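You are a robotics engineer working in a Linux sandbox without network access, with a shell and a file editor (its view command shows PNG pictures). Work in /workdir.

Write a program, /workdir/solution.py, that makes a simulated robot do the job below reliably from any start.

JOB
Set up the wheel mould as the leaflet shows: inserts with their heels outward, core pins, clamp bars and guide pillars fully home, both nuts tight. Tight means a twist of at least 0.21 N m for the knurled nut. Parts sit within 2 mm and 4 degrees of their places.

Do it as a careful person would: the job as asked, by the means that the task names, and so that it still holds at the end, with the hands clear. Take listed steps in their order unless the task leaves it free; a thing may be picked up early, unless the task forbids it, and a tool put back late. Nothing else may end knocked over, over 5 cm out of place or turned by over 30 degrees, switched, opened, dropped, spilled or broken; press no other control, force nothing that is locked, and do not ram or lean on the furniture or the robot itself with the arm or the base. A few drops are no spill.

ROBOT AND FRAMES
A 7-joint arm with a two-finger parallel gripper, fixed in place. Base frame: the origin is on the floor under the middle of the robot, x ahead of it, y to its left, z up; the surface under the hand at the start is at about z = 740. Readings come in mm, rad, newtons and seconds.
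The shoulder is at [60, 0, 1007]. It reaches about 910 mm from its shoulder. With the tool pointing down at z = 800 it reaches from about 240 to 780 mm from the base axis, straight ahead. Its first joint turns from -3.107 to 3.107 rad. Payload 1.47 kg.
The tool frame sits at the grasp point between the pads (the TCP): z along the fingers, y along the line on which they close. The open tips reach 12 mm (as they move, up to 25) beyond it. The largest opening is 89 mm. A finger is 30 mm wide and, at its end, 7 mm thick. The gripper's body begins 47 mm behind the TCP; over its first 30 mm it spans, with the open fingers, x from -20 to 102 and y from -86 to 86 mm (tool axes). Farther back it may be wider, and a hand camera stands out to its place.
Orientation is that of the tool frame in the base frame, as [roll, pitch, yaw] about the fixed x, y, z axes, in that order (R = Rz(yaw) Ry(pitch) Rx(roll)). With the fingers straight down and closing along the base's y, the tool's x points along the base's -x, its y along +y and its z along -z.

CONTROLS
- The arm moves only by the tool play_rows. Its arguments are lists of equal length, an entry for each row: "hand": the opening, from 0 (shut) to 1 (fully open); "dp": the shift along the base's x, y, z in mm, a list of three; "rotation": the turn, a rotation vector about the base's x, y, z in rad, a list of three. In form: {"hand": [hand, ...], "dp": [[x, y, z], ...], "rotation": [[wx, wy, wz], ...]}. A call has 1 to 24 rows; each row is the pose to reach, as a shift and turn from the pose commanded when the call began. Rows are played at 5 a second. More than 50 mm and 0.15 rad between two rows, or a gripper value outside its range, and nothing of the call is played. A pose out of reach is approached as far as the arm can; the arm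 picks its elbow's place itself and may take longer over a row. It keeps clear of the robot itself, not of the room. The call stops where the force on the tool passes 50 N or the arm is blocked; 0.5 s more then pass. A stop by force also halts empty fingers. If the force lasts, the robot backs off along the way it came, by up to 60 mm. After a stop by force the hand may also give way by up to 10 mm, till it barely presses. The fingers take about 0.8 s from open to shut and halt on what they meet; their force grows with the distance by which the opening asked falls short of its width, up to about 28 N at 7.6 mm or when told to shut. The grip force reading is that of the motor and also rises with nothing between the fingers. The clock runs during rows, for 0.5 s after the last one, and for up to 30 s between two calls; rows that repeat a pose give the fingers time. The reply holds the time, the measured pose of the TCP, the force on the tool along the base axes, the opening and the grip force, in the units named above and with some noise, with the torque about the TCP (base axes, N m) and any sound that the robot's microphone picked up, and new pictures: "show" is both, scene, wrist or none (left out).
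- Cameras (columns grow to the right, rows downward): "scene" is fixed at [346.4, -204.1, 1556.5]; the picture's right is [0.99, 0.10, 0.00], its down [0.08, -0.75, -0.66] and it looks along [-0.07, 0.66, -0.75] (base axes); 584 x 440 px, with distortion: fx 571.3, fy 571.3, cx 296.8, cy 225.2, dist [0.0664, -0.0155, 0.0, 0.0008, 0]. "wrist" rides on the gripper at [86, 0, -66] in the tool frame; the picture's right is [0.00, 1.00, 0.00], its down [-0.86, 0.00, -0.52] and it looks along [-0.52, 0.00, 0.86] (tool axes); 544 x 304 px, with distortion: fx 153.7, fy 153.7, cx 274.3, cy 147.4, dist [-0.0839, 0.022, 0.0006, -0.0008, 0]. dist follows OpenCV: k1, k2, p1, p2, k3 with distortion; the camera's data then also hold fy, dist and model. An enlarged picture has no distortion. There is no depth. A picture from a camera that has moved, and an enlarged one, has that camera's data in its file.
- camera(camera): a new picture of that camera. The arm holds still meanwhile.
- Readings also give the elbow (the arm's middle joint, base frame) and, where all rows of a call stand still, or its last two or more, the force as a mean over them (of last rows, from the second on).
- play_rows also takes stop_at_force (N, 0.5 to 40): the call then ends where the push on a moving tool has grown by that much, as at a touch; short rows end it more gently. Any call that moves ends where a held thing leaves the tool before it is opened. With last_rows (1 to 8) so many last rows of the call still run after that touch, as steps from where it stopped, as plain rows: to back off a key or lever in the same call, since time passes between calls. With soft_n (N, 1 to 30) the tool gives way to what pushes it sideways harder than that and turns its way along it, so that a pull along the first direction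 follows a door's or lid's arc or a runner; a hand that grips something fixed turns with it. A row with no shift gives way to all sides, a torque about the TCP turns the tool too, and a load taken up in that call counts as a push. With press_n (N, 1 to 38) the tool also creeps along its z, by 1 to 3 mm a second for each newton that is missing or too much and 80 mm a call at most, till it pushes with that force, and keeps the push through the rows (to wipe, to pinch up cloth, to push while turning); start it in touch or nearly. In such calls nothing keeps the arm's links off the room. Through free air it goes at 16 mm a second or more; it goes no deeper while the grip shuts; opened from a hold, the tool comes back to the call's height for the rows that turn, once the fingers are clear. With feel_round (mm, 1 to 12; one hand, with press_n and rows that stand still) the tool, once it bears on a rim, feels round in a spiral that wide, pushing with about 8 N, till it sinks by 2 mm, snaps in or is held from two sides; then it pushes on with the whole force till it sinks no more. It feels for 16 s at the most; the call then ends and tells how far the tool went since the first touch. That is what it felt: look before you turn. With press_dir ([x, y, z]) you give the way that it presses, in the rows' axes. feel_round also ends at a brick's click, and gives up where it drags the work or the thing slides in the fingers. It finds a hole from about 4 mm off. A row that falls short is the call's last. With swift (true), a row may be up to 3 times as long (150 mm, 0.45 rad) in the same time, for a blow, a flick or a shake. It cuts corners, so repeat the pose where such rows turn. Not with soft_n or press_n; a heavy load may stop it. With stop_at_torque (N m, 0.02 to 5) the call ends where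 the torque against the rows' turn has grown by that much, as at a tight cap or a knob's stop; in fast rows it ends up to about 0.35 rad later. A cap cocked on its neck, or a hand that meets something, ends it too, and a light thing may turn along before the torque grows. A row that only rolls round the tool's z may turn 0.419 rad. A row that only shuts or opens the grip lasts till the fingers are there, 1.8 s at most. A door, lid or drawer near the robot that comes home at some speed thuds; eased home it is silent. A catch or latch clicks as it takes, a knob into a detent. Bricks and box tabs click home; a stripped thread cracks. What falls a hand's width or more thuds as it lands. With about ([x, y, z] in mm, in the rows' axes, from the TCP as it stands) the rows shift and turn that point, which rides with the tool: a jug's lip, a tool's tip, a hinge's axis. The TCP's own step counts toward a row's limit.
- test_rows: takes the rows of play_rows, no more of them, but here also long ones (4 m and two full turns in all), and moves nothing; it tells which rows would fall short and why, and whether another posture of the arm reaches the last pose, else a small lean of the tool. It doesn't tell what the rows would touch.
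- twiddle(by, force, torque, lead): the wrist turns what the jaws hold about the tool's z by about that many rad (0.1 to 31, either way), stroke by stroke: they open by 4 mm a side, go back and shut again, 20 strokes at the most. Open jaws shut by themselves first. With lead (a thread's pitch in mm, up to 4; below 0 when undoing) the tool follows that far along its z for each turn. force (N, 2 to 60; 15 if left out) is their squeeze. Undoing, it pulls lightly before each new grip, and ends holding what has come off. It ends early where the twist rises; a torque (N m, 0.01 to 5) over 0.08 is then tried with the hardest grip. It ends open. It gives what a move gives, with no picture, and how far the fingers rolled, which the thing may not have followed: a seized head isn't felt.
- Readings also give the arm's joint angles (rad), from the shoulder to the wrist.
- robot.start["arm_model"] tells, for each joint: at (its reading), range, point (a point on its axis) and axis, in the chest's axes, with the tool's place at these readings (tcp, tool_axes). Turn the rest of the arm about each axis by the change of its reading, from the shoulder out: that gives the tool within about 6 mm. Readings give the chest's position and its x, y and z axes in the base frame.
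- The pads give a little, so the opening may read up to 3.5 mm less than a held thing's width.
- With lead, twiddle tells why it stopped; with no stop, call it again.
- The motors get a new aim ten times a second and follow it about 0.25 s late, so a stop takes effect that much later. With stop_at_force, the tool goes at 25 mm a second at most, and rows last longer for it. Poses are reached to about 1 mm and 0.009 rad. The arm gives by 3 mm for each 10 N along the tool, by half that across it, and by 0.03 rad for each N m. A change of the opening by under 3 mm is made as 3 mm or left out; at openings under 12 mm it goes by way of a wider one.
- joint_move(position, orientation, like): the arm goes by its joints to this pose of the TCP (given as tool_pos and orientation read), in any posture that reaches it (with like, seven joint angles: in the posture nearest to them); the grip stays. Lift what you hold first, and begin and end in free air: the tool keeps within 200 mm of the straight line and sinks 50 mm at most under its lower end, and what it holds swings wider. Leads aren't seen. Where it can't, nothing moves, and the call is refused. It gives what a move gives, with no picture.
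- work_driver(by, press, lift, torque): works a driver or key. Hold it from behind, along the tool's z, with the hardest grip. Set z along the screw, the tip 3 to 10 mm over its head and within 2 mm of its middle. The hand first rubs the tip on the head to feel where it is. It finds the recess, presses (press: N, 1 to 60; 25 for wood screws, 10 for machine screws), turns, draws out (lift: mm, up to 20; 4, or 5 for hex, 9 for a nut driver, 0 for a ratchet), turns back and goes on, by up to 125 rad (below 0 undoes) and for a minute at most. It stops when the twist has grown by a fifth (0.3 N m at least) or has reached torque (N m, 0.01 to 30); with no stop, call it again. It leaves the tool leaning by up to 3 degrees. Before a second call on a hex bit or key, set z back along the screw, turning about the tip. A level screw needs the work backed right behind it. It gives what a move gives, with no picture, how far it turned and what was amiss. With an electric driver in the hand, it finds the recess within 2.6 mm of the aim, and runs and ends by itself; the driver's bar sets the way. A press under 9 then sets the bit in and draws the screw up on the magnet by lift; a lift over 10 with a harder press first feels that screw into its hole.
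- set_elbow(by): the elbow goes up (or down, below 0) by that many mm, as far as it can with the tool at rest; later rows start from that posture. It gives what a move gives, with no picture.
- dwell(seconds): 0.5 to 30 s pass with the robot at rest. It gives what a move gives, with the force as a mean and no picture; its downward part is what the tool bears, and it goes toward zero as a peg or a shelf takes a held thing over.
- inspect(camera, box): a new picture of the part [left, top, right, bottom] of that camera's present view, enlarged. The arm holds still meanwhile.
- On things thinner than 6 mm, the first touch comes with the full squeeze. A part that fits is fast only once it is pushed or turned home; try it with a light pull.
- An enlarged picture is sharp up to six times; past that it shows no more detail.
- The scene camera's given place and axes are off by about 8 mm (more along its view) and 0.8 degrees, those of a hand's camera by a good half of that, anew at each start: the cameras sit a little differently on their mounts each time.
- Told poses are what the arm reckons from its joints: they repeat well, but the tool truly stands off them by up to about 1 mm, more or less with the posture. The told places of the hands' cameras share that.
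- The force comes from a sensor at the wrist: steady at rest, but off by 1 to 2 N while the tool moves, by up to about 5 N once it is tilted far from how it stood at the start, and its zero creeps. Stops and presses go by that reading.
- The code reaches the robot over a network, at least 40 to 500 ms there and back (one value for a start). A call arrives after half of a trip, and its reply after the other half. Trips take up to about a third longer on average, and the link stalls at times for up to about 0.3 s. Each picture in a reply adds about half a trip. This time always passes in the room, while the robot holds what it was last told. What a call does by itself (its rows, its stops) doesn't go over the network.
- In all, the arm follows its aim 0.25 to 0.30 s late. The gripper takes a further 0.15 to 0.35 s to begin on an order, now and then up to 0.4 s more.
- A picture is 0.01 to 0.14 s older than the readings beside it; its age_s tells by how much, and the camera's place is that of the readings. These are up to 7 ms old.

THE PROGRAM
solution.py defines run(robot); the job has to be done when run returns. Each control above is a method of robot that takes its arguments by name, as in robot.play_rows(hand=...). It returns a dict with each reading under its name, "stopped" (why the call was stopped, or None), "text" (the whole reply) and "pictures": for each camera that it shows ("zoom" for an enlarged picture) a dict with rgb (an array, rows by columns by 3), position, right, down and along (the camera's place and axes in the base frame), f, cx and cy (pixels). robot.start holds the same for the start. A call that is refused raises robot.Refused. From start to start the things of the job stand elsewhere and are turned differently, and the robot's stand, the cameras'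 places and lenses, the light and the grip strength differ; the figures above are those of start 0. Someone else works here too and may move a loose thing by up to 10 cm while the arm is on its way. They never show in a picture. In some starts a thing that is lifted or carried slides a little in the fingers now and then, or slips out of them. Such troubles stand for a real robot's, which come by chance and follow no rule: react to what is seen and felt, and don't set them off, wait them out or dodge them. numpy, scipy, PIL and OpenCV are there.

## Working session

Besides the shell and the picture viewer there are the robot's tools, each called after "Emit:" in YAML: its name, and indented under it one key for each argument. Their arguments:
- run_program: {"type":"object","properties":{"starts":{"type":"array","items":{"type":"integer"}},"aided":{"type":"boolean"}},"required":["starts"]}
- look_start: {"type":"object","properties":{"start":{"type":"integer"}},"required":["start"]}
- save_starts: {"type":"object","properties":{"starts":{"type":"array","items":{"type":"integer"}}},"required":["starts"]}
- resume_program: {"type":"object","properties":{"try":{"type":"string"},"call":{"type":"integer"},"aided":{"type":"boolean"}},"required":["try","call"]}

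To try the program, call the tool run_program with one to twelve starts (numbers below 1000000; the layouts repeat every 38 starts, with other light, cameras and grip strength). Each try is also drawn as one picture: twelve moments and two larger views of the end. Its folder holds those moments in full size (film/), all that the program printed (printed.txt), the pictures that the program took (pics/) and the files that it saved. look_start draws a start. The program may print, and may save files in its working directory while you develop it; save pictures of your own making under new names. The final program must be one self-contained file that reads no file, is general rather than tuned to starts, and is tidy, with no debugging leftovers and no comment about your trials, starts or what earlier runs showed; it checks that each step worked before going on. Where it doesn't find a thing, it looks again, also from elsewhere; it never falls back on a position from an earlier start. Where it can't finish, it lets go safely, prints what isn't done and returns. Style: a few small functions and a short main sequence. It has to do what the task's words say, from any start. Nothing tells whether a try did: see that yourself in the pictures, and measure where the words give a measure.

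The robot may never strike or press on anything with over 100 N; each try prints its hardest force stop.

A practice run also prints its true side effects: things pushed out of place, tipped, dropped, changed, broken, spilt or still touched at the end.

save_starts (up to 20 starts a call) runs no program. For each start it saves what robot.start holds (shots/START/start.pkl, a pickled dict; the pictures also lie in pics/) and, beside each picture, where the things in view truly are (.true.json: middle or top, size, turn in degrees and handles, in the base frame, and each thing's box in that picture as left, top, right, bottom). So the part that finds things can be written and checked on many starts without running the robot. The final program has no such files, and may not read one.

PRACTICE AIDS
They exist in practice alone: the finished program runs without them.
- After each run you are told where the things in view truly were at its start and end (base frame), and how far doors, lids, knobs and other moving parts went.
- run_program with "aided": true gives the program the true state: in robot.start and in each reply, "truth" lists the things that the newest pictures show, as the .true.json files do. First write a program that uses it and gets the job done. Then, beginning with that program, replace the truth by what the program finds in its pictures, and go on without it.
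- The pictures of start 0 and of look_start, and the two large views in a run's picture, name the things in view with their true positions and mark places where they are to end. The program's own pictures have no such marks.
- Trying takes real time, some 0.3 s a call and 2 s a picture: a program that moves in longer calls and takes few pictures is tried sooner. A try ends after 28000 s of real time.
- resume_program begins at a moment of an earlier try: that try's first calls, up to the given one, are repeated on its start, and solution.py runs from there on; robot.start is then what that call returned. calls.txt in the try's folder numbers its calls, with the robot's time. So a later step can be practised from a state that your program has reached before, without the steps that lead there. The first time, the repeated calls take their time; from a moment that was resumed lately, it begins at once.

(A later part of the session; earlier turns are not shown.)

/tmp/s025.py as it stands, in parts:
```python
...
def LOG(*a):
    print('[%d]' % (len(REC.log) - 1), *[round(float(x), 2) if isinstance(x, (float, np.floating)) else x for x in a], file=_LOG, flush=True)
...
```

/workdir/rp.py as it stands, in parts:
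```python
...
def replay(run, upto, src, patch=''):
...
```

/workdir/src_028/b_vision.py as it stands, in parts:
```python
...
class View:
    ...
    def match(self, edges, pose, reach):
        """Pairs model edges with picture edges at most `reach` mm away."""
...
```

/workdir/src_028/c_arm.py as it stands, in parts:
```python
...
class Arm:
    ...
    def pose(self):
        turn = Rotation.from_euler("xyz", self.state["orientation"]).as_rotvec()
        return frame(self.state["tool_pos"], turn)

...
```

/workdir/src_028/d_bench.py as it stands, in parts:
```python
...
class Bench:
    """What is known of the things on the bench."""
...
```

```bash
cd /workdir && cat src/c_arm.py src/d_bench.py
```

```text
# ---------------------------------------------------------------- moving

class Trouble(Exception):
    """A step did not work."""


class Cramped(Trouble):
    """The arm has come too near the robot's body."""


def tool_at(x, y, z, heading, lean=0.0):
    """The tool pointing down with the camera toward `heading`; a lean raises the camera."""
    return flat(x, y, z, heading) @ frame(turn=(PI, 0, 0)) @ frame(turn=(0, lean, 0))


def lean_of(pose):
    return np.arccos(np.clip(-pose[2, 2], -1, 1))


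def bearing(pose):
    return np.arctan2(pose[1, 3] - SHOULDER[1], pose[0, 3] - SHOULDER[0])


def roll_of(pose):
    """The last joint's turn: 0 with the camera away from the robot, which it cannot face."""
    return wrap(yaw_of(pose) - PI - bearing(pose))


def wrist_of(pose):
    """From the shoulder to the wrist: along the tool's z (real) and across it (imaginary)."""
    offset = pose[:3, 3] - SHOULDER
    along = offset @ pose[:3, 2]
    return complex(along - 247, np.sqrt(offset @ offset - along ** 2) - 76)


def reachable(pose):
    """Whether the arm gets there with its elbow up, its wrist bent and no joint at its end."""
    wrist = wrist_of(pose)
    span = abs(wrist)
    if not (185 if lean_of(pose) < 0.1 else 230) < span < FULL_SPAN:
        return False
    forearm = np.arccos((FOREARM ** 2 + span ** 2 - UPPER_ARM ** 2) / (2 * FOREARM * span)) + 0.22
    return np.angle(wrist) - forearm > 0.2 and abs(roll_of(pose)) < 2.85


def drawn_in(pose, by):
    """The pose, moved toward the robot, but no nearer than the arm can work."""
    outward = np.array([np.cos(bearing(pose)), np.sin(bearing(pose)), 0])
    return frame(-outward * min(by, (pose[:3, 3] - SHOULDER) @ outward - 270)) @ pose


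def within_reach(pose):
    longest = 76 + np.sqrt(615 ** 2 - (pose[2, 3] + 247 - SHOULDER[2]) ** 2)
    return drawn_in(pose, max(0, norm(pose[:2, 3] - SHOULDER[:2]) - longest))


def plumb(pose):
    """The pose without its lean, drawn in as far as that needs."""
    return within_reach(tool_at(*pose[:3, 3], yaw_of(pose) + PI))


class Arm:
    def __init__(self, robot):
        self.robot, self.state = robot, robot.start
        self.aim, self.opening = self.pose, robot.start["opening"]
        self.lens = robot.start["pictures"]["wrist"]
        self.camera = inv(self.pose) @ View(self.lens).told
        self.mount = np.eye(4)

    @property
    def pose(self):
        turn = Rotation.from_euler("xyz", self.state["orientation"]).as_rotvec()
        return frame(self.state["tool_pos"], turn)

    def rows(self, poses):
        return dict(hand=[float(np.clip(self.opening / FULL_OPENING, 0, 1))] * len(poses),
                    dp=[(pose[:3, 3] - self.aim[:3, 3]).tolist() for pose in poses],
                    rotation=[rotvec(pose @ inv(self.aim)).tolist() for pose in poses])

    def play(self, poses, **options):
        """Plays poses as rows; tells why the call stopped, if it did."""
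        self.state = self.robot.play_rows(**self.rows(poses), **options)
        self.aim, load = poses[-1], self.state["contact_force"][2]
        if self.state["stopped"] or "press_n" in options:
            self.aim = raised(self.pose, -0.35 * max(0, load - 2))
        elif load < 4:
            error = inv(self.aim) @ self.pose
            share = 0.4 if norm(error[:3, 3]) < 1.2 else 1.0
            self.aim = self.aim @ frame(share * error[:3, 3], share * rotvec(error))
        return self.state["stopped"]

    def path(self, start, goal, step):
        """Poses on the straight way to the goal, turning as the last joint allows."""
        roll = roll_of(start)
        if start is self.aim:
            roll = wrap(roll + self.state["joint angles"][6]) - self.state["joint angles"][6]
        turn = roll_of(goal) - roll + wrap(bearing(goal) - bearing(start))
        rest = rotvec(inv(start) @ flat(0, 0, 0, -turn) @ goal)
        shift = goal[:3, 3] - start[:3, 3]
        count = int(1.3 * max(norm(shift) / step, (abs(turn) + norm(rest)) / 0.145)) + 1
        shares = np.arange(1, count + 1) / count
        shares -= 0.29 * np.sin(2 * PI * shares) / (2 * PI)
        poses = [flat(0, 0, 0, turn * s) @ start @ frame(turn=rest * s) for s in shares]
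        for pose, s in zip(poses, shares):
            pose[:3, 3] = start[:3, 3] + shift * s
        return poses

    def move(self, *goals, step=45, **options):
        for goal in goals:
            poses = self.path(self.aim, goal, step) + [goal] * 2 * (goal is goals[-1])
            for first in range(0, len(poses), 24):
                if stopped := self.play(poses[first:first + 24], **options):
                    return stopped
        return None

    def go(self, *goals):
        for way in (goals, goals[-1:]):
            if stopped := self.move(*way):
                raise (Cramped if "robot's body" in stopped else Trouble)(f"the arm was {stopped.split(';')[0]}")
            if norm(self.pose[:3, 3] - goals[-1][:3, 3]) < 3 and norm(rotvec(inv(self.pose) @ goals[-1])) < 0.05:
                return
        raise Trouble("the arm fell short of its aim")

    def raise_elbow(self):
        """Keeps the elbow up and the wrist unflipped, and so the joints away from their ends."""
        if 0.6 < abs(self.state["joint angles"][2]) < 1.4:
            self.state = self.robot.set_elbow(by=200)
            LOG('elbow', self.state["joint angles"][2])
        _, _, swivel, _, twist, bend, _ = self.state["joint angles"]
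        if abs(swivel) > 1.1 or abs(twist) > 2 or bend < 0:
            self.unwind()

    def unwind(self):
        """Takes the plain posture in free air near the robot, and comes back."""
        here = self.aim
        clear = at_height(drawn_in(here, norm(here[:2, 3] - SHOULDER[:2]) - 400), TABLE + 250)
        if not reachable(clear):
            clear = plumb(clear)
        self.move(at_height(here, clear[2, 3]), clear)
        with suppress(self.robot.Refused):
            self.state = self.robot.joint_move(
                position=clear[:3, 3].tolist(),
                orientation=Rotation.from_matrix(clear[:3, :3]).as_euler("xyz").tolist(),
                like=[bearing(clear), -0.3, 0, 2.1, 0, 1.2, -roll_of(clear)])
        LOG('joint_move', np.array(self.state['joint angles']))
        self.aim = self.pose
        self.go(at_height(here, clear[2, 3]), here)

    def close_in(self, goal):
        """Goes down the last 6 mm to the goal in steps that each mend the error left."""
        for height in (4.5, 3, 1.5, 0):
            self.aim = self.pose
            self.go(raised(goal, height))
        self.aim = self.pose

    def grip(self, opening):
        self.opening = opening
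        self.play([self.aim] * 2)

    def touch(self, depth, force=4):
        """Goes down by at most `depth`; tells whether something was met."""
        return bool(self.move(raised(self.aim, -depth), step=2.5, stop_at_force=force))

    def look(self, points=None):
        """A wrist picture, enlarged so that it just takes in the points."""
        blind = moved(self.pose, hand_solids(self.state["opening"])[3:])
        if points is None:
            return View(self.robot.camera(camera="wrist")["pictures"]["wrist"], self.mount, blind)
        whole = View(self.lens)
        whole.pose = self.pose @ self.camera @ self.mount
        pixels = whole.project(np.asarray(points))
        half = np.maximum(np.ptp(pixels, axis=0) / whole.size, 1 / 6).max().clip(0, 1) * whole.size / 2
        middle = ((pixels.min(0) + pixels.max(0)) / 2).clip(half, whole.size - half)
        box = np.concatenate([middle - half, middle + half]).round().astype(int).tolist()
        return View(self.robot.inspect(camera="wrist", box=box)["pictures"]["zoom"], self.mount, blind)


# ---------------------------------------------------------------- knowing the bench

def facing_away(pose):
    """The bolster's pose with its y away from the robot; its two ends are alike."""
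    return pose if pose[:2, 1] @ pose[:2, 3] > 0 else pose @ flat(0, 0, 0, PI)


def bolster_in(view, near, span):
    """The bolster as one view shows it, whatever the camera's error."""
    found = [fit(BOLSTER, facing_away(guess.pose), [view], (8, 8, 8, 0.02, 0.02, 0.05), reaches=(6, 4, 2, 1))
             for guess in likely_places(BOLSTER, view, TABLE + BOLSTER.height, near[:2, 3], span, 3)]
    return max(found, key=lambda thing: thing.score, default=Thing(BOLSTER, near, 0))


def find_bolster(arm):
    """Looks where the first pictures suggest it, then all round."""
    z = TABLE + BOLSTER.height
    hints = [hint for picture in arm.robot.start["pictures"].values()
             for hint in likely_places(BOLSTER, View(picture), z, SHOULDER, 900, 2)]
    stations = [facing_away(hint.pose) for hint in sorted(hints, key=lambda hint: -hint.score)]
    stations += [flat(0, 0, z, bearing(arm.pose) + turn) @ flat(500, 0, 0, -PI / 2)
                 for turn in (0, -0.5, -1, -1.5, 0.5)]
    for station in stations:
        with suppress(Cramped):
            arm.go(within_reach(station @ tool_at(30, -40, 260, PI)))
        found = bolster_in(arm.look(around(station, 200, 150)), station, 300)
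        if found.score > 0.55:
            return flat(*found.pose[:2, 3], z, yaw_of(found.pose))
    raise Trouble("the bolster is not to be seen")


def agree(views, home):
    """The bolster's pose and the camera's seat on the hand that suit all views."""
    spread = np.array([20, 20, 0, 0, 0, 0.1, 5, 5, 5, 0.012, 0.012, 0.012])
    seen = [inv(view.pose) @ bolster_in(view, home, 130).pose for view in views]

    def misses(x):
        corners = around(shifted(home, x * spread), 100, 60)
        return np.concatenate([x] + [(around(shifted(view.told, (x * spread)[6:]) @ pose, 100, 60) - corners).ravel()
                                     for view, pose in zip(views, seen)])

    x = least_squares(misses, np.zeros(12), loss="soft_l1").x * spread
    for view in views:
        view.pose = shifted(view.told, x[6:])
    return fit(BOLSTER, shifted(home, x), views, (8, 8, 0, 0, 0, 0.05), reaches=(3, 2, 1, 0.7), mount=spread[6:])


def calibrate(arm):
    """Finds the bolster, and the seat of the hand's camera from several views of it."""
    for _ in range(3):
        views, home = [], find_bolster(arm)
        for x, y, z, heading in [(30, -40, 180, PI), (-70, 0, 120, 0.75 * PI), (0, -60, 150, PI / 2),
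                                 (-20, 30, 110, 0), (0, -60, 130, -PI / 4)]:
            with suppress(Cramped):
                arm.go(within_reach(home @ tool_at(x, y, z, heading)))
            views.append(arm.look(around(home, 115, 75)))
        bolster = agree(views, home)
        if bolster.score > 0.72:
            arm.mount = inv(views[0].told) @ views[0].pose
            return bolster, views
    raise Trouble("the views of the bolster do not agree")


class Bench:
    """What is known of the things on the bench."""

    def __init__(self, arm):
        self.arm, self.held = arm, None
        self.loose, self.doubted, self.filled, self.leaflet, self.felt = [], [], [], [], []
        self.stands = cycle([(0, -60, 230, 215), (-40, -110, 200, 270), (40, 0, 210, 270)])
        self.bolster, views = calibrate(arm)
        self.survey(views)
        self.area = Delaunay([*self.bolster.bounds()[:, :2], *(thing.pose[:2, 3] for thing in self.loose)])

    def seat(self, kind, index):
        return Thing(kind, self.bolster.pose @ kind.seats[index])

    def vacant(self, kind):
        return [index for index in range(len(kind.seats)) if (kind, index) not in self.filled]

    def waiting(self, kind):
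        return [thing for thing in self.loose if thing.kind.part is kind]

    def solids(self, but=None):
        things = [self.bolster] + [self.seat(*place) for place in self.filled] + self.loose
        return self.leaflet + self.felt + [
            solid for thing in things if thing is not but for solid in thing.solids()]

    def exposed(self, tool):
        """Whether the hand's camera would hang low outside the area that is known."""
        camera = apply(tool, (95, 0, -47))
        return camera[2] < TABLE + 65 and self.area.find_simplex(camera[:2]) < 0

    def way_to(self, goal):
        """The way that best keeps the hand off the leaflet and within reach."""
        start, hand = self.arm.aim, skin(hand_solids(self.arm.opening))

        def ease(way):
            poses = [pose for a, b in zip([start] + way, way) for pose in self.arm.path(a, b, 45)]
            gap = distance(self.leaflet, np.vstack([apply(pose, hand) for pose in poses])).min()
            return min(gap // 4, 5) - min(3, sum(not reachable(pose) for pose in poses))

        detours = [[drawn_in(start, by), drawn_in(goal, by), goal] for by in (70, 150, 250)]
        return max([[goal], *detours, [plumb(start), plumb(goal), goal]], key=ease)

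    def travel(self, goal, hang=25):
        """Goes up, across and down to the goal; the load hangs so far below the TCP."""
        arm, over = self.arm, at_height(goal, max(CLEAR + hang, goal[2, 3]))
        if arm.aim[2, 3] < CLEAR + hang - 1:
            arm.go(at_height(arm.aim, CLEAR + hang))
        arm.raise_elbow()
        try:
            arm.go(*self.way_to(over))
        except Cramped:
            arm.unwind()
            arm.go(*self.way_to(over))
        arm.raise_elbow()
        if over[2, 3] > goal[2, 3] + 0.1:
            arm.go(goal)

    def check_bolster(self, held=()):
        """Fits the bolster anew from where the hand is."""
        view = self.arm.look(around(self.bolster.pose, 105, 67))
        found = refit(self.bolster, [view], self.solids(but=self.bolster) + list(held))
        LOG('bolster', found.score, (inv(self.bolster.pose) @ found.pose)[:2, 3])
        if found.score < 0.45:
            raise Trouble("the bolster is not where it was")
        self.bolster = found

    def doubt(self, thing, why="is not where it was"):
        """Strikes a thing off the list, and so calls for a new survey."""
        self.loose.remove(thing)
        self.doubted.append(thing)
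        raise Trouble(f"a {thing.kind.name} {why}")

    def check_around(self, target):
        """Makes sure that what stood round the target has not been moved."""
        view = self.arm.look(around(target.pose, 120, 120))
        for thing in self.loose:
            near = thing is not target and apart(thing.pose, target.pose) < 130
            if near and not thing.kind.upright and not thing.among(self.doubted):
                shown = view.sees(apply(thing.pose, thing.kind.patch[:, :3]), self.solids()).all()
                if shown and refit(thing, [view], self.solids(but=thing)).score < 0.2:
                    self.doubt(thing)

    def proud(self, kind, index):
        """How far above this seat a close look shows a part to stand; None if it shows none."""
        seat = self.seat(kind, index)
        view = self.arm.look(seat.bounds(12))
        for guess in (0, 6, 12, 18):
            found = fit(kind, raised(seat.pose, guess), [view], (1.5, 1.5, 4, 0, 0, 0.02), reaches=CLOSE)
            LOG('SEATED', kind.name, index, found.score, (inv(seat.pose) @ found.pose)[:3, 3], darkness(found, view))
            if confirmed(found, view) and apart(found.pose, seat.pose) < 2.5:
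                return found.pose[2, 3] - seat.pose[2, 3]
        return None

    def survey(self, earlier=()):
        """Looks over the bench, each time from other places, and lists the loose things."""
        views, tiles, (ahead, side, height, width) = list(earlier), [], next(self.stands)
        home = self.bolster.pose @ flat(ahead, 0, 0)
        for x, heading in [(-290, 0), (-110, 0), (50, 0), (210, 0), (230, PI), (60, PI), (-110, PI), (-270, PI)]:
            with suppress(Cramped):
                self.travel(within_reach(home @ tool_at(x, side, height, heading)))
            tiles.append(self.arm.look(around(home @ flat(x, 0, -15), 135, width)))
            if not self.leaflet:
                views.append(self.arm.look())
        if not self.leaflet and (leaflet := find_leaflet(views + tiles)):
            self.leaflet = leaflet.solids()
        self.tint = np.median(np.vstack([tile.rgb.reshape(-1, 3) for tile in tiles]), axis=0)
        if earlier:
            self.loose = self.pick_out(self.standing(tiles, STEPS))
        else:
            self.follow_bolster(tiles)
            self.loose = self.pick_out(self.lying(tiles) + self.standing(tiles, (*STEPS, UPTURNED, *TUMBLED)))
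        LOG('survey', len(self.loose), [t.kind.name[-3:] + '%.2f' % t.score for t in self.loose[-4:]])

    def follow_bolster(self, views):
        """Notices if the bolster has been moved."""
        found = max((bolster_in(view, self.bolster.pose, 220) for view in views), key=lambda seen: seen.score)
        LOG('follow', found.score, (inv(self.bolster.pose) @ found.pose)[:3, 3])
        if found.score > 0.45 and apart(found.pose, self.bolster.pose) > 4:
            self.bolster = Thing(BOLSTER, flat(*found.pose[:2, 3], TABLE + BOLSTER.height, yaw_of(found.pose)))

    def lying(self, views):
        """The pins and pillars on their sides on which several views agree."""
        seen = [thing for view in views
                for thing in lying_in(view, self.tint, view.middle, 300, self.bolster.solids())]
        votes = [sum(other.score for other in seen if other.kind is thing.kind and apart(other.pose, thing.pose) < 5
                     and abs(other.pose[:2, 0] @ thing.pose[:2, 0]) > 0.95) for thing in seen]
        return [Thing(thing.kind, thing.pose, vote + thing.score) for thing, vote in zip(seen, votes) if vote > 1.4]

    def standing(self, views, kinds):
        """Standing things, each rated by all views together and by the two that bear it out best."""
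        guesses, rated, taken = [], [], self.leaflet + self.bolster.solids()
        for view, kind in product(views, [HOLDER] + [kind for kind in kinds if self.vacant(kind.part)]):
            guesses += [best_twin(guess, view) for guess in rough_places(kind, view, self.tint)
                        if not overlaps(guess, taken)]
        for guess in sorted(guesses, key=lambda guess: -guess.score):
            if guess.score > 0.5 and not overlaps(guess, taken) and not guess.among(rated):
                scores = sorted(refit(guess, [view], taken).score for view in views)
                joint = refit(guess, views, taken, 5)
                rated.append(Thing(guess.kind, joint.pose, (joint.score + np.mean(scores[-2:])) / 2))
        return rated

    def pick_out(self, candidates):
        """The likeliest candidates that leave each other room, no more of a kind than are still loose."""
        def credit(thing):
            return thing.score + 0.15 * thing.among(self.loose)

        chosen, taken = [], self.leaflet + self.bolster.solids()
        wanted = {kind: len(self.vacant(kind)) for kind in STEPS} | {HOLDER: 1}
        for thing in sorted(candidates + [replace(old, score=0.46) for old in self.loose], key=credit, reverse=True):
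            if (credit(thing) > 0.6 and wanted[thing.kind.part] and not overlaps(thing, taken)
                    and all(apart(thing.pose, other.pose) > 9 for other in chosen)):
                wanted[thing.kind.part] -= 1
                taken += thing.solids()
                chosen.append(thing)
        return chosen


def overlaps(thing, solids):
    foot = apply(at_height(thing.pose, TABLE + 6), thing.kind.edges[:, :3] * (1, 1, 0))
    return distance(solids, foot).min() < (-4 if thing.kind in LYING else -1)
```

```bash
cd /workdir && cat src/e_plan.py src/f_job.py
```

```text
# ---------------------------------------------------------------- planning

SLACK = 7.0         # by which the open fingers are wider than the part
RIGHTING = 0.96     # the hand's largest lean at the bench top; the rest of a right angle is its least


@dataclass(eq=False)
class Grasp:
    thing: Thing
    hold: np.ndarray        # the part's pose in the tool's frame
    width: float
    direct: bool            # whether the part can go into its seat, or be stood up, like this
    cost: float             # how much less secure it is than the plain grasp

    @property
    def tool(self):
        return self.thing.pose @ inv(self.hold)

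    @property
    def opening(self):
        return self.width + (2 * SLACK if self.thing.kind in LYING else SLACK)

    @property
    def hang(self):
        """How far the part, or else the hand, reaches below the TCP."""
        return max(30, self.tool[2, 3] - self.thing.bounds(0)[:, 2].min())

    def room(self, solids, tool=None):
        """How far the open hand stays from the solids."""
        tool = self.tool if tool is None else tool
        near = [solid for solid in solids if distance([solid], tool[:3, 3]) < 190]
        return distance(near, apply(tool, skin(hand_solids(self.opening)))).min()


def grips(kind):
    """Where the fingers can close on a part: place and heading, width, and the lean that leads straight on."""
    if kind is INSERT:
        return [(flat(0, 0, 0, k * PI / 2), kind.width, None if k % 2 else 0) for k in range(4)]
    if kind is BAR:
        return [(flat(-2.85, 0, 0, turn), kind.width, 0) for turn in (PI / 2, -PI / 2)]
    if not kind.period:
        return [(flat(0, 0, 0, k * PI / 12), kind.width, 0) for k in range(24)]
    found = [(flat(0, y, 0, turn), np.ptp(kind.edges[:, 0]), None) for y in (0, 10, -10) for turn in (PI / 2, -PI / 2)]
    for turn, lean in product((0, PI), (RIGHTING, RIGHTING - PI / 2)):
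        place = flat(0, 0, 0, turn) @ flat(-np.sign(lean) * kind.setback, 0, 0)
        if any(lean_of(inv(pose) @ place @ tool_at(0, 0, 0, 0, lean)) < RIGHTING + 0.01 for _, pose in kind.better):
            found.append((place, kind.width, lean))
    return found


def grasps(thing):
    """All ways to take a part from above; a leaning hand reaches farther, or nearer."""
    kind = thing.kind
    for place, width, straight in grips(kind):
        floor = min(kind.height - 2, 10.5 if straight is None else 99)
        for lean in {straight or 0, 0, 0.2, 0.35, 0.5, 0.65, -0.25}:
            depth = min(kind.depth + 8 * abs(lean), floor - (15 - 13 * abs(lean)) * abs(np.sin(lean)))
            tool = place @ tool_at(0, 0, -depth, 0, lean) @ flat(13 * lean, 0, -tip_length(width))
            cost = 0 if lean == straight else 5 * abs(lean) + 2 * (straight is None)
            if reachable(thing.pose @ tool):
                yield Grasp(thing, inv(tool), width, lean == straight, cost)


def goals(bench, grasp):
    """The vacant seats that the hand can serve with this grasp, with their merits."""
    kind = grasp.thing.kind
    near = bench.leaflet + [solid for thing in bench.loose if thing is not grasp.thing for solid in thing.solids()]
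    for index, turn in product(bench.vacant(kind), [0] if kind.period else np.arange(12) * PI / 6):
        seat = kind.seats[index] @ flat(0, 0, 0, turn)
        tool = bench.bolster.pose @ seat @ inv(grasp.hold)
        if reachable(tool) and reachable(at_height(tool, LOOKOUT)):
            yield min(grasp.room(near, tool), 15) - abs(abs(roll_of(tool)) - 1), index, seat


def is_direct(bench, grasp):
    return grasp.direct and (
        grasp.thing.kind not in (INSERT, BAR) or any(goal[0] > 0 for goal in goals(bench, grasp)))


def merit(bench, grasp):
    """A grasp is good if it has room, is secure and leads straight on."""
    gap = grasp.room(bench.solids(but=grasp.thing))
    return (min(gap, 10) - 10 * (gap < 1.5) + 8 * is_direct(bench, grasp)
            - 6 * bench.exposed(grasp.tool) - grasp.cost - 0.5 * abs(roll_of(grasp.tool)))


def best_grasp(bench, things):
    options = [grasp for thing in things for grasp in grasps(thing)]
    if not options:
        bench.doubt(things[0], "is out of reach")
    return max(options, key=lambda grasp: merit(bench, grasp))


def clearings(bench):
    """The emptiest spots between the places where things have been seen on the bench."""
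    spots = level_grid(bench.bolster.pose[:2, 3], 320, TABLE + 8, 10).reshape(-1, 3)
    reach = norm((spots - SHOULDER)[:, :2], axis=1)
    inland = (bench.area.find_simplex(spots[:, None, :2] + ring(0, 0, 0, 25, 8)[:, :2]) >= 0).all(1)
    spots = spots[inland & (reach > 340) & (reach < 620)]
    free = distance(bench.solids(), spots)
    for _ in range(20):
        spot = spots[free.argmax()]
        free[norm(spots - spot, axis=1) < 55] = 0
        yield spot[:2]


def turned_up(grasp):
    """The grasp of a fallen part as it is to be set down; an upturned pin is first laid on its side."""
    thing = grasp.thing
    if thing.kind is UPTURNED:
        return replace(grasp, hold=inv(tool_at(0, 0, 11, 0, RIGHTING)))
    kind, pose = min(thing.kind.better, key=lambda better: lean_of(inv(grasp.hold @ better[1])))
    return replace(grasp, thing=Thing(kind, thing.pose @ pose), hold=grasp.hold @ pose)


def free_place(bench, grasp):
    """A pose on the bench at which the held part can be set down and taken better."""
    kind, solids, places = grasp.thing.kind, bench.solids(), []
    for (rank, spot), turn in product(enumerate(clearings(bench)), np.arange(12) * PI / 6):
        if rank > 6 and any(easy for easy, _, _ in places):
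            break
        there = Thing(kind, flat(*spot, TABLE + kind.height, turn))
        tool = there.pose @ inv(grasp.hold)
        gap = min(grasp.room(solids, tool), distance(solids, skin(there.solids())).min(), 25)
        if gap > 3 and reachable(tool):
            later = max(merit(bench, again) for again in grasps(there)) if kind.period else 0
            easy = abs(roll_of(tool)) < (2.6 if lean_of(tool) < 0.1 else 1.7)
            places.append((easy, 0.5 * gap + later - abs(roll_of(tool)) - 20 * bench.exposed(tool), there.pose))
    return max(places, key=lambda place: place[:2])[2] if places else None


def setting_down(bench, grasp):
    """The grasp, moved to a free place; a fallen part is turned up if there is room for that."""
    turning = grasp.direct and grasp.thing.kind.upright
    for way in [turned_up(grasp), grasp] if turning else [grasp]:
        if (pose := free_place(bench, way)) is not None:
            return replace(way, thing=Thing(way.thing.kind, pose))
    raise Trouble("there is no free place on the bench")


# ---------------------------------------------------------------- handling

def sight(bench, thing):
    """Finds a loose part anew in a close picture."""
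    kind, others = thing.kind, bench.solids(but=thing)
    if kind in LYING:
        view = bench.arm.look(thing.bounds(25))
        seen = lying_in(view, bench.tint, thing.pose[:2, 3], 70, bench.bolster.solids())
        found = min((one for one in seen if one.kind is kind), default=Thing(kind, thing.pose, 0),
                    key=lambda one: apart(one.pose, thing.pose))
    else:
        view = bench.arm.look(thing.bounds(12))
        found = best_twin(thing, view, others)
    LOG('sight', found.score, found.pose[:2, 3] - thing.pose[:2, 3], wrap(yaw_of(found.pose) - yaw_of(thing.pose)))
    if not confirmed(found, view):
        bench.doubt(thing)
    thing.pose = found.pose


def choose(bench, kind):
    """Goes over the part to take next, which may be one that is in the way, and plans its grasp."""
    if not bench.waiting(kind):
        raise Trouble(f"no {kind.name} is to be seen")
    standing = [thing for thing in bench.waiting(kind) if thing.kind is kind]
    grasp = best_grasp(bench, standing or bench.waiting(kind))
    in_the_way = [thing for thing in bench.loose
                  if thing is not grasp.thing and thing.kind is not HOLDER and grasp.room(thing.solids()) < 1]
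    if in_the_way:
        grasp = best_grasp(bench, in_the_way)
    bench.arm.grip(grasp.opening)
    bench.travel(at_height(grasp.tool, LOOKOUT))
    sight(bench, grasp.thing)
    bench.check_around(grasp.thing)
    return best_grasp(bench, [grasp.thing])


def take(bench, grasp):
    arm, thing = bench.arm, grasp.thing
    arm.grip(grasp.opening)
    bench.travel(raised(grasp.tool, thing.kind.depth + 30))
    if thing.kind not in LYING:
        sight(bench, thing)
    if norm(rotvec(inv(arm.aim) @ grasp.tool)) > 0.3:
        raise Trouble(f"the {thing.kind.name} has turned")
    arm.go(raised(grasp.tool, thing.kind.depth + 12))
    arm.move(grasp.tool, step=4, stop_at_force=6)
    if arm.pose[2, 3] > grasp.tool[2, 3] + 2.5:
        bench.felt += moved(raised(arm.pose, -4), hand_solids(grasp.opening)[4::4])
        raise Trouble(f"the fingers met something beside the {thing.kind.name}")
    arm.grip(0)
    if abs(arm.state["opening"] - grasp.width) > 3:
        arm.grip(grasp.opening)
        raise Trouble(f"the fingers missed the {thing.kind.name}")
    centred = grasp.hold[1, 3]
    grasp.hold = inv(arm.pose) @ thing.pose
    grasp.hold[1, 3] = centred
    bench.loose.remove(thing)
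    bench.held, bench.felt = grasp, []


def check_hold(bench, grasp):
    """Measures how the part lies in the fingers, as it may have slid; tells whether that worked."""
    arm, kind = bench.arm, grasp.thing.kind
    held = Thing(kind, arm.pose @ grasp.hold)
    view = arm.look(held.bounds(12))
    for slid in (0, 5, 10):
        found = fit(kind, raised(held.pose, -slid), [view], (3, 3, 3, 0.05, 0.05, 0.03), reaches=CLOSE)
        hold = inv(arm.pose) @ found.pose
        LOG('hand', kind.name, found.score, hold[:3, 3] - grasp.hold[:3, 3], np.degrees(rotvec(hold @ inv(grasp.hold))), arm.state['opening'])
        if found.score > 0.7 and confirmed(found, view) and abs(arm.state["opening"] - grasp.width) < 3:
            if norm(rotvec(hold @ inv(grasp.hold))) < 0.03:
                hold[:3, :3] = grasp.hold[:3, :3]
            grasp.hold = hold
            return True
    return False


def let_go(bench):
    if bench.held:
        bench.arm.grip(bench.held.opening)
        bench.held = None


def set_aside(bench, held):
    """Puts the held part on a free spot."""
    arm, kind, grasp = bench.arm, held.thing.kind, setting_down(bench, held)
    LOG('aside', (inv(bench.bolster.pose) @ grasp.thing.pose)[:2, 3], roll_of(grasp.tool), lean_of(grasp.tool))
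    bench.travel(raised(grasp.tool, 30), grasp.hang)
    if not kind.upright:
        check_hold(bench, grasp)
    arm.go(raised(grasp.tool, 14))
    met = arm.touch(22, force=5)
    LOG('set', met, arm.pose[2, 3] - grasp.tool[2, 3])
    if not met or arm.pose[2, 3] > grasp.tool[2, 3] + 10:
        bench.felt += grasp.thing.solids()
        raise Trouble(f"the {kind.name} does not meet the bench where it should")
    arm.go(arm.pose)
    let_go(bench)
    bench.loose.append(grasp.thing)
    arm.go(at_height(arm.aim, CLEAR + 40))


def lower(bench, grasp, goal):
    """Lowers the held part to the goal, feeling for the way where it bears on a rim."""
    arm, tool = bench.arm, goal @ inv(grasp.hold)

    def left():
        return (arm.pose @ grasp.hold)[2, 3] - goal[2, 3]

    for force in (6, 10, 10, 10, 10):
        arm.move(raised(tool, -1.5), step=2, stop_at_force=force)
        LOG('down', bool(arm.state['stopped']), (inv(tool) @ arm.pose)[:3, 3] * (1, 1, -1))
        if left() > 2 and not check_hold(bench, grasp):
            break
        if left() <= 2:
            return
        arm.play([arm.aim] * 4, press_n=12, feel_round=3)
        LOG('feel', (arm.state['stopped'] or '')[16:60], (inv(tool) @ arm.pose)[:3, 3] * (1, 1, -1), arm.state['contact_force'])
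        arm.move(arm.pose)
        tool = raised(arm.pose, -left())
    raise Trouble(f"the {grasp.thing.kind.name} does not go in")


def tighten(arm, seat):
    """Runs the nut between the fingers down its stud until the twist is well above the one asked."""
    def twiddle(by, torque):
        arm.state = arm.robot.twiddle(by=by, force=20, torque=torque, lead=1.25)
        arm.aim, arm.opening = arm.pose, arm.state["opening"]
        LOG('twiddle', arm.state['stopped'], arm.state['fingers rolled'], arm.pose[:3, 3] - seat[:3, 3])
        return "torque asked" in (arm.state["stopped"] or "")

    lowest = seat[2, 3] + tip_length(NUT.width) - NUT.depth + 2
    for _ in range(5):
        if twiddle(31, 0.25) and (twiddle(1, 0.31) or twiddle(1, 0.25)):
            return
        arm.go(tool_at(*seat[:2, 3], max(arm.aim[2, 3], lowest), yaw_of(arm.aim) + PI))
    raise Trouble("the nut does not get tight")


def press_home(bench, kind, top):
    """Pushes on a part's top with shut fingers."""
    arm = bench.arm
    x, y, z = apply(top, (0, 25 * (kind is BAR), 0))
    arm.grip(0)
    arm.go(tool_at(x, y, z + tip_length(0) + 22, yaw_of(arm.aim) + PI))
    arm.touch(30, force=20)
    arm.go(at_height(arm.aim, z + tip_length(0) + 40))
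    arm.grip(kind.width + SLACK)


def finish(bench, kind, index):
    """Gets the part that stands in its seat between the fingers fully home, and checks that it is."""
    arm, seat = bench.arm, bench.seat(kind, index).pose
    if kind is NUT:
        tighten(arm, seat)
    arm.go(raised(arm.aim, 45))
    proud = bench.proud(kind, index)
    if proud is not None and proud > 3.5 and kind is not NUT:
        press_home(bench, kind, seat)
        proud = bench.proud(kind, index)
    if proud is None or proud > 4:
        raise Trouble(f"the {kind.name} is not home")
    bench.filled.append((kind, index))


def install(bench, grasp):
    arm, kind = bench.arm, grasp.thing.kind
    options = list(goals(bench, grasp))
    if not options:
        raise Trouble(f"the seat of the {kind.name} is out of reach")
    _, index, seat = max(options, key=lambda goal: goal[0])

    def tool(height):
        return raised(bench.bolster.pose @ seat @ inv(grasp.hold), height)

    def line_up():
        if not check_hold(bench, grasp):
            raise Trouble(f"the {kind.name} has slipped")
        bench.check_bolster(moved(arm.pose @ grasp.hold, kind.solids))

    bench.travel(at_height(tool(0), CLEAR + grasp.hang), grasp.hang)
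    line_up()
    arm.go(at_height(tool(0), arm.aim[2, 3]), tool(kind.entry + 10))
    line_up()
    arm.close_in(tool(kind.entry + 2))
    LOG('over', (inv(tool(kind.entry + 2)) @ arm.pose)[:3, 3] * (1, 1, -1), np.degrees(rotvec(inv(tool(0)) @ arm.pose)))
    lower(bench, grasp, raised(bench.bolster.pose @ seat, 8 if kind in (BAR, NUT) else 0))
    if kind is not NUT:
        let_go(bench)
    bench.held = None
    finish(bench, kind, index)


def free_hand(bench):
    if bench.held:
        bench.arm.grip(0)
        if bench.arm.state["opening"] > 4:
            set_aside(bench, bench.held)
    let_go(bench)
    bench.arm.go(at_height(bench.arm.aim, max(LOOKOUT, bench.arm.aim[2, 3])))


def recover(bench, kind):
    """Sets down what is held and looks over the bench anew; a missing part may be in a seat."""
    free_hand(bench)
    bench.arm.grip(FULL_OPENING)
    bench.survey()
    for index in bench.vacant(kind):
        if len(bench.waiting(kind)) < len(bench.vacant(kind)):
            x, y, z = bench.seat(kind, index).pose[:3, 3]
            tool = tool_at(x, y, z + 60, bearing(bench.bolster.pose))
            bench.arm.grip(kind.width + SLACK)
            bench.travel(tool)
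            if (proud := bench.proud(kind, index)) is not None:
                if kind is NUT:
                    bench.arm.touch(60 - proud - tip_length(kind.width) + kind.depth - 1.5)
                finish(bench, kind, index)


def fit_all(bench, kind):
    """Fills all seats of a kind; a part that cannot go straight in is set aside and taken anew."""
    trouble = None
    for _ in range(2 * len(kind.seats) + 18):
        try:
            if trouble:
                recover(bench, kind)
                trouble = None
            elif bench.vacant(kind):
                grasp = choose(bench, kind)
                straight = grasp.thing.kind is kind and is_direct(bench, grasp)
                LOG('GRASP', grasp.thing.kind.name, merit(bench, grasp), straight, grasp.thing.pose[:2, 3], roll_of(grasp.tool), lean_of(grasp.tool), grasp.room(bench.solids(but=grasp.thing)))
                take(bench, grasp)
                (install if straight else set_aside)(bench, grasp)
        except (Trouble, bench.arm.robot.Refused) as error:
            trouble = error
            LOG('TROUBLE', error, bench.arm.state['opening'])
    if bench.vacant(kind):
        raise Trouble(trouble or f"no way was found to fit the {kind.name}")


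def withdraw(bench):
    """Leaves the hand empty and clear; what finds no free place is let go where it first touches."""
    try:
        free_hand(bench)
    except (Trouble, bench.arm.robot.Refused):
        if bench.held:
            bench.arm.touch(200, force=5)
            let_go(bench)
        bench.arm.move(raised(bench.arm.aim, 80))


def run(robot):
    bench = None
    try:
        bench = Bench(Arm(robot))
        LOG(bench.bolster.score, bench.bolster.pose[:2, 3], bench.arm.mount[:3, 3], rotvec(bench.arm.mount) * 1000)
        for kind in STEPS:
            fit_all(bench, kind)
        print("The wheel mould is set up.")
    except (Trouble, robot.Refused) as trouble:
        missing = {kind.name: len(bench.vacant(kind) if bench else kind.seats) for kind in STEPS}
        print(f"Stopped, as {trouble}. Not fitted:",
              ", ".join(f"{count} x {name}" for name, count in missing.items() if count))
    if bench:
        withdraw(bench)
```

```bash
cd /workdir && cat rp.py && echo ---- && cat t26.py && echo ---- && cat util.py && echo ---- && cat ed.py && echo ---- && cat exp2.py && echo ---- && cat s.sh && cat st.py && ls runs | tail -30
```

```text
"""replay: python3 -i; R=replay(run, upto) runs the run's own solution against its log"""
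import pickle, cv2, numpy as np, sys, os, glob
class End(BaseException): pass
class Fake:
    class Refused(Exception): pass
    def __init__(s, run, upto):
        s.L = pickle.load(open(f'/workdir/runs/{run}/log.pkl','rb')); s.i = 0; s.upto = upto
        s.start = s.dec(s.L[0][2])
    def dec(s, o):
        for p in o.get('pictures', {}).values():
            if p['rgb'].ndim < 3: p['rgb'] = cv2.imdecode(p['rgb'], 1)
        return o
    def __getattr__(s, n):
        def f(**k):
            s.i += 1
            if s.i > s.upto: raise End()
            assert s.L[s.i][0] == n, (s.i, n, s.L[s.i][0])
            return s.dec(s.L[s.i][2])
        return f
def replay(run, upto, src, patch=''):
    os.makedirs('/tmp/rp', exist_ok=True); os.chdir('/tmp/rp')
    G = {'__name__': 'sol'}; import types; m = types.ModuleType('sol'); sys.modules['sol'] = m; G = m.__dict__
    exec(src + patch, G)
    R = Fake(run, upto); G['REC'] = type('X', (), {'log': [0]})
    try: G['_run'](R)
    except End:
        tb = sys.exc_info()[2]; F = []
        while tb: F.append(tb.tb_frame); tb = tb.tb_next
        os.chdir('/workdir'); return G, F
----
from util import *
def tiles_of(run):
    m,bxy=mount_of(run) if run[:3] not in('023','024','025') else (None,None); V=views_of(run,m)
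    calls=[int(re.match(r'\[(\d+)\]',l).group(1)) for l in open(f'runs/{run}/log.txt') if ' survey ' in l]
    return [[v for v in V if v.call<=c and v.n=='inspect'][-8:] for c in calls],bxy
if __name__=='__main__':
  rows=[]
  for run,p,n in [('028_start128',(391,308,753),6),('027_start90',(344,517,783),6),('026_start14',(545,391,757),6)]:
    S,b=tiles_of(run); p=np.array(p,float); row=[[],[]]
    print(run,[ (norm(a.pose[:3,3]-c.pose[:3,3]).round(1)) for a,c in zip(S[0],S[n])])
    for a,c in zip(S[0],S[n]):
        u=c.project(p)
        if not c.inside(u): continue
        g=np.stack(np.meshgrid(np.arange(-60,60,.75),np.arange(-60,60,.75),[0]),-1)[:,:,0]+p
        A,C=a.sample(a.project(g)),c.sample(c.project(g))
        d=abs(np.log((C+15)/(A+15))).max(-1)
        row[0].append(C[...,::-1]); row[1].append(np.repeat((d*600).clip(0,255)[...,None],3,2))
    for r in row: r+= [r[0]*0]*(6-len(r)); rows.append(np.hstack(r[:6]))
  cv2.imwrite('v/a.png',np.vstack(rows).astype(np.uint8))
----
import pickle,json,time,glob,sys
from mont import mont
exec(''.join(open(f).read() for f in sorted(glob.glob('src/[a-e]_*.py'))))
np.set_printoptions(precision=2,suppress=True,linewidth=200)
NAMES={'cavity insert':INSERT,'core pin':PIN,'clamp bar':BAR,'guide pillar':PILLAR,'knurled nut':NUT,'core pin holder':HOLDER}
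def truth(s):
    t=json.load(open(f'shots/{s%38}/pics/000_scene.true.json'))['things']; o=[]
    for x in t:
        k=NAMES.get(x['name'])
        if k:
            p=flat(*x['centre'][:2],x['foot_top_z'][1],np.radians(x['yaw']))@flat({INSERT:-3,BAR:2.85}.get(k,0),0,0); o.append(Thing(k,p))
    return o
def pose_of(st): return frame(st['tool_pos'],Rotation.from_euler('xyz',st['orientation']).as_rotvec())
def load(run):
    L=pickle.load(open(f'runs/{run}/log.pkl','rb'))
    for n,k,o in L:
        for p in o.get('pictures',{}).values():
            if p['rgb'].ndim<3: p['rgb']=cv2.imdecode(p['rgb'],1)
    return L
def views_of(run,mount=np.eye(4)):
    L=load(run); V=[]
    for i,(n,k,o) in enumerate(L):
        if 'tool_pos' in o: st=o
        if n in('camera','inspect'):
            v=View(list(o['pictures'].values())[0],mount,moved(pose_of(st),hand_solids(st['opening'])[4:])); v.call=i; v.st=st; v.n=n; V.append(v)
    return V
def show(v,things=(),k=1.5):
    im=cv2.resize(v.rgb[...,::-1],None,fx=k,fy=k,interpolation=cv2.INTER_CUBIC)
    for t in things:
        P=apply(t.pose,t.kind.edges[:,:3]); P=P if t.kind.upright else P[v.sees(P,t.solids())]
        for u in v.project(P): cv2.circle(im,tuple(np.round(((u+.5)*k-.5)*8).astype(int).tolist()),6,(0,0,255),-1,cv2.LINE_AA,3)
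    return im

import re
def mount_of(run):
    l0=[l for l in open(f'runs/{run}/log.txt') if re.match(r'\[\d+\] 0\.\d',l)][0]
    n=[float(x) for x in re.findall(r'-?\d+\.?\d*',l0)]
    return frame(n[4:7],np.array(n[7:10])/1000),n[2:4]
def crop(v,t,things,r=22,k=7):
    u=v.project(t.pose[:3,3]); im=show(v,things,k); im=cv2.copyMakeBorder(im,r*k,r*k,r*k,r*k,cv2.BORDER_CONSTANT)
    x,y=(u*k).astype(int); return im[y:y+2*r*k,x:x+2*r*k]
----
def sub(p,*pairs):
    s=open('src/'+p).read()
    for a,b in pairs:
        if isinstance(a,tuple): a=s[s.index(a[0]):s.index(a[1])]
        assert s.count(a)==1,(p,a,s.count(a))
        s=s.replace(a,b)
    open('src/'+p,'w').write(s)
----

_take = take
_rng = np.random.default_rng(int(_time.time()))
DROPS = [1, 1, 1]
STEPS_ALL = STEPS
def take(bench, grasp):
    _take(bench, grasp)
    arm, kind = bench.arm, grasp.thing.kind
    if kind is INSERT and DROPS and not any(t.kind.upright for t in bench.loose):
        DROPS.pop()
        spot = next(clearings(bench))
        mode = _rng.integers(4)
        b = bearing(flat(*spot, 0))
        tool = tool_at(*spot, TABLE + 50, b)
        tool = tool @ frame(turn=[(0, 1.05, 0), (1.0, 0, 0), (0, 1.05, 0), (0, 0.5, 0)][mode])
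        tool = raised(tool, [0, 25, 60, 70][mode])
        LOG('DROP', mode)
        bench.travel(tool, 60)
        arm.grip(70); arm.go(raised(arm.aim, 50)); arm.grip(0)
        raise Trouble('deliberate drop')
_fit_all = fit_all
def fit_all(bench, kind):
    if kind is INSERT:
        try: _fit_all(bench, kind)
        except Trouble as e: LOG('AGAIN', e); _fit_all(bench, kind)
----
for d in runs/$1_start*; do echo "== $d"; grep -E "TROUBLE|STOP|SOUND|aside|set |feel|Trouble|Error" $d/log.txt | grep -v -E "twiddle the twist at|it sank and" | cut -c1-170; done
import sys,glob,re,numpy as np,collections
np.set_printoptions(precision=2,suppress=True,linewidth=200)
D=collections.defaultdict(list)
for f in sorted(g for a in sys.argv[1:] for g in glob.glob(f'runs/{a}_start*/log.txt')):
    kind=''
    for l in open(f):
        m=re.match(r'\[\d+\] (\w+) (.*)',l)
        if not m: continue
        key,rest=m.groups(); nums=[float(x) for x in re.findall(r'-?\d+\.?\d*(?:e-?\d+)?',rest)]
        if key=='GRASP': kind=re.match(r'[a-z ]+',rest).group().strip(); D[key,kind].append([nums[0],nums[-1]])
        if key in('hand','sight','bolster','over','SEATED'): D[key,kind].append(nums)
        if key=='down': D[key,kind].append([('True' in rest)*1.]+nums)
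for k in sorted(D):
    a=np.array(D[k]); print(k,len(a),'\n   med',np.median(a,0),'min',a.min(0),'max',a.max(0))
025_start14
025_start3
025_start8
026_start11
026_start14
026_start17
026_start3
026_start5
027_start114
027_start115
027_start116
027_start117
027_start118
027_start119
027_start90
027_start93
027_start94
027_start95
028_start120
028_start121
028_start122
028_start123
028_start124
028_start125
028_start126
028_start127
028_start128
028_start129
028_start130
028_start131
```

```bash
cd /workdir && cat > t27.py <<'E'
# bench states at surveys of the two failed runs
import pickle,re,glob
from rp import *
src=''.join(open(f).read() for f in sorted(glob.glob('src_028/*.py')))+'\ndef LOG(*a): pass\n_run=run\n'
out={}
for run in sys.argv[1:]:
    calls=[int(re.match(r'\[(\d+)\]',l).group(1)) for l in open(f'runs/{run}/log.txt') if ' survey ' in l]
    print(run,calls); S=[]
    patch='''
_sv=Bench.survey
STATES=[]
def sv(self,*a):
    _sv(self,*a)
    STATES.append(dict(bolster=self.bolster.pose,loose=[(t.kind.name,t.pose.copy()) for t in self.loose],filled=[(k.name,i) for k,i in self.filled],mount=self.arm.mount,leaflet=self.leaflet))
Bench.survey=sv
'''
    G,F=replay(run,calls[min(3,len(calls)-1)],src,patch)
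    pickle.dump(G['STATES'],open(f'/workdir/v/st_{run}.pkl','wb')); print(len(G['STATES']))
E
(OMP_NUM_THREADS=1 timeout 550 python3 t27.py 028_start128 2>&1 | tail -3) & (OMP_NUM_THREADS=1 timeout 550 python3 t27.py 027_start90 2>&1 | tail -3); wait
```

```text
027_start90 [38, 225, 346, 370, 399, 420, 442, 466, 488, 510, 534, 556]
4
028_start128 [42, 255, 349, 371, 399, 420, 442, 470, 491, 513, 537, 559]
4
```

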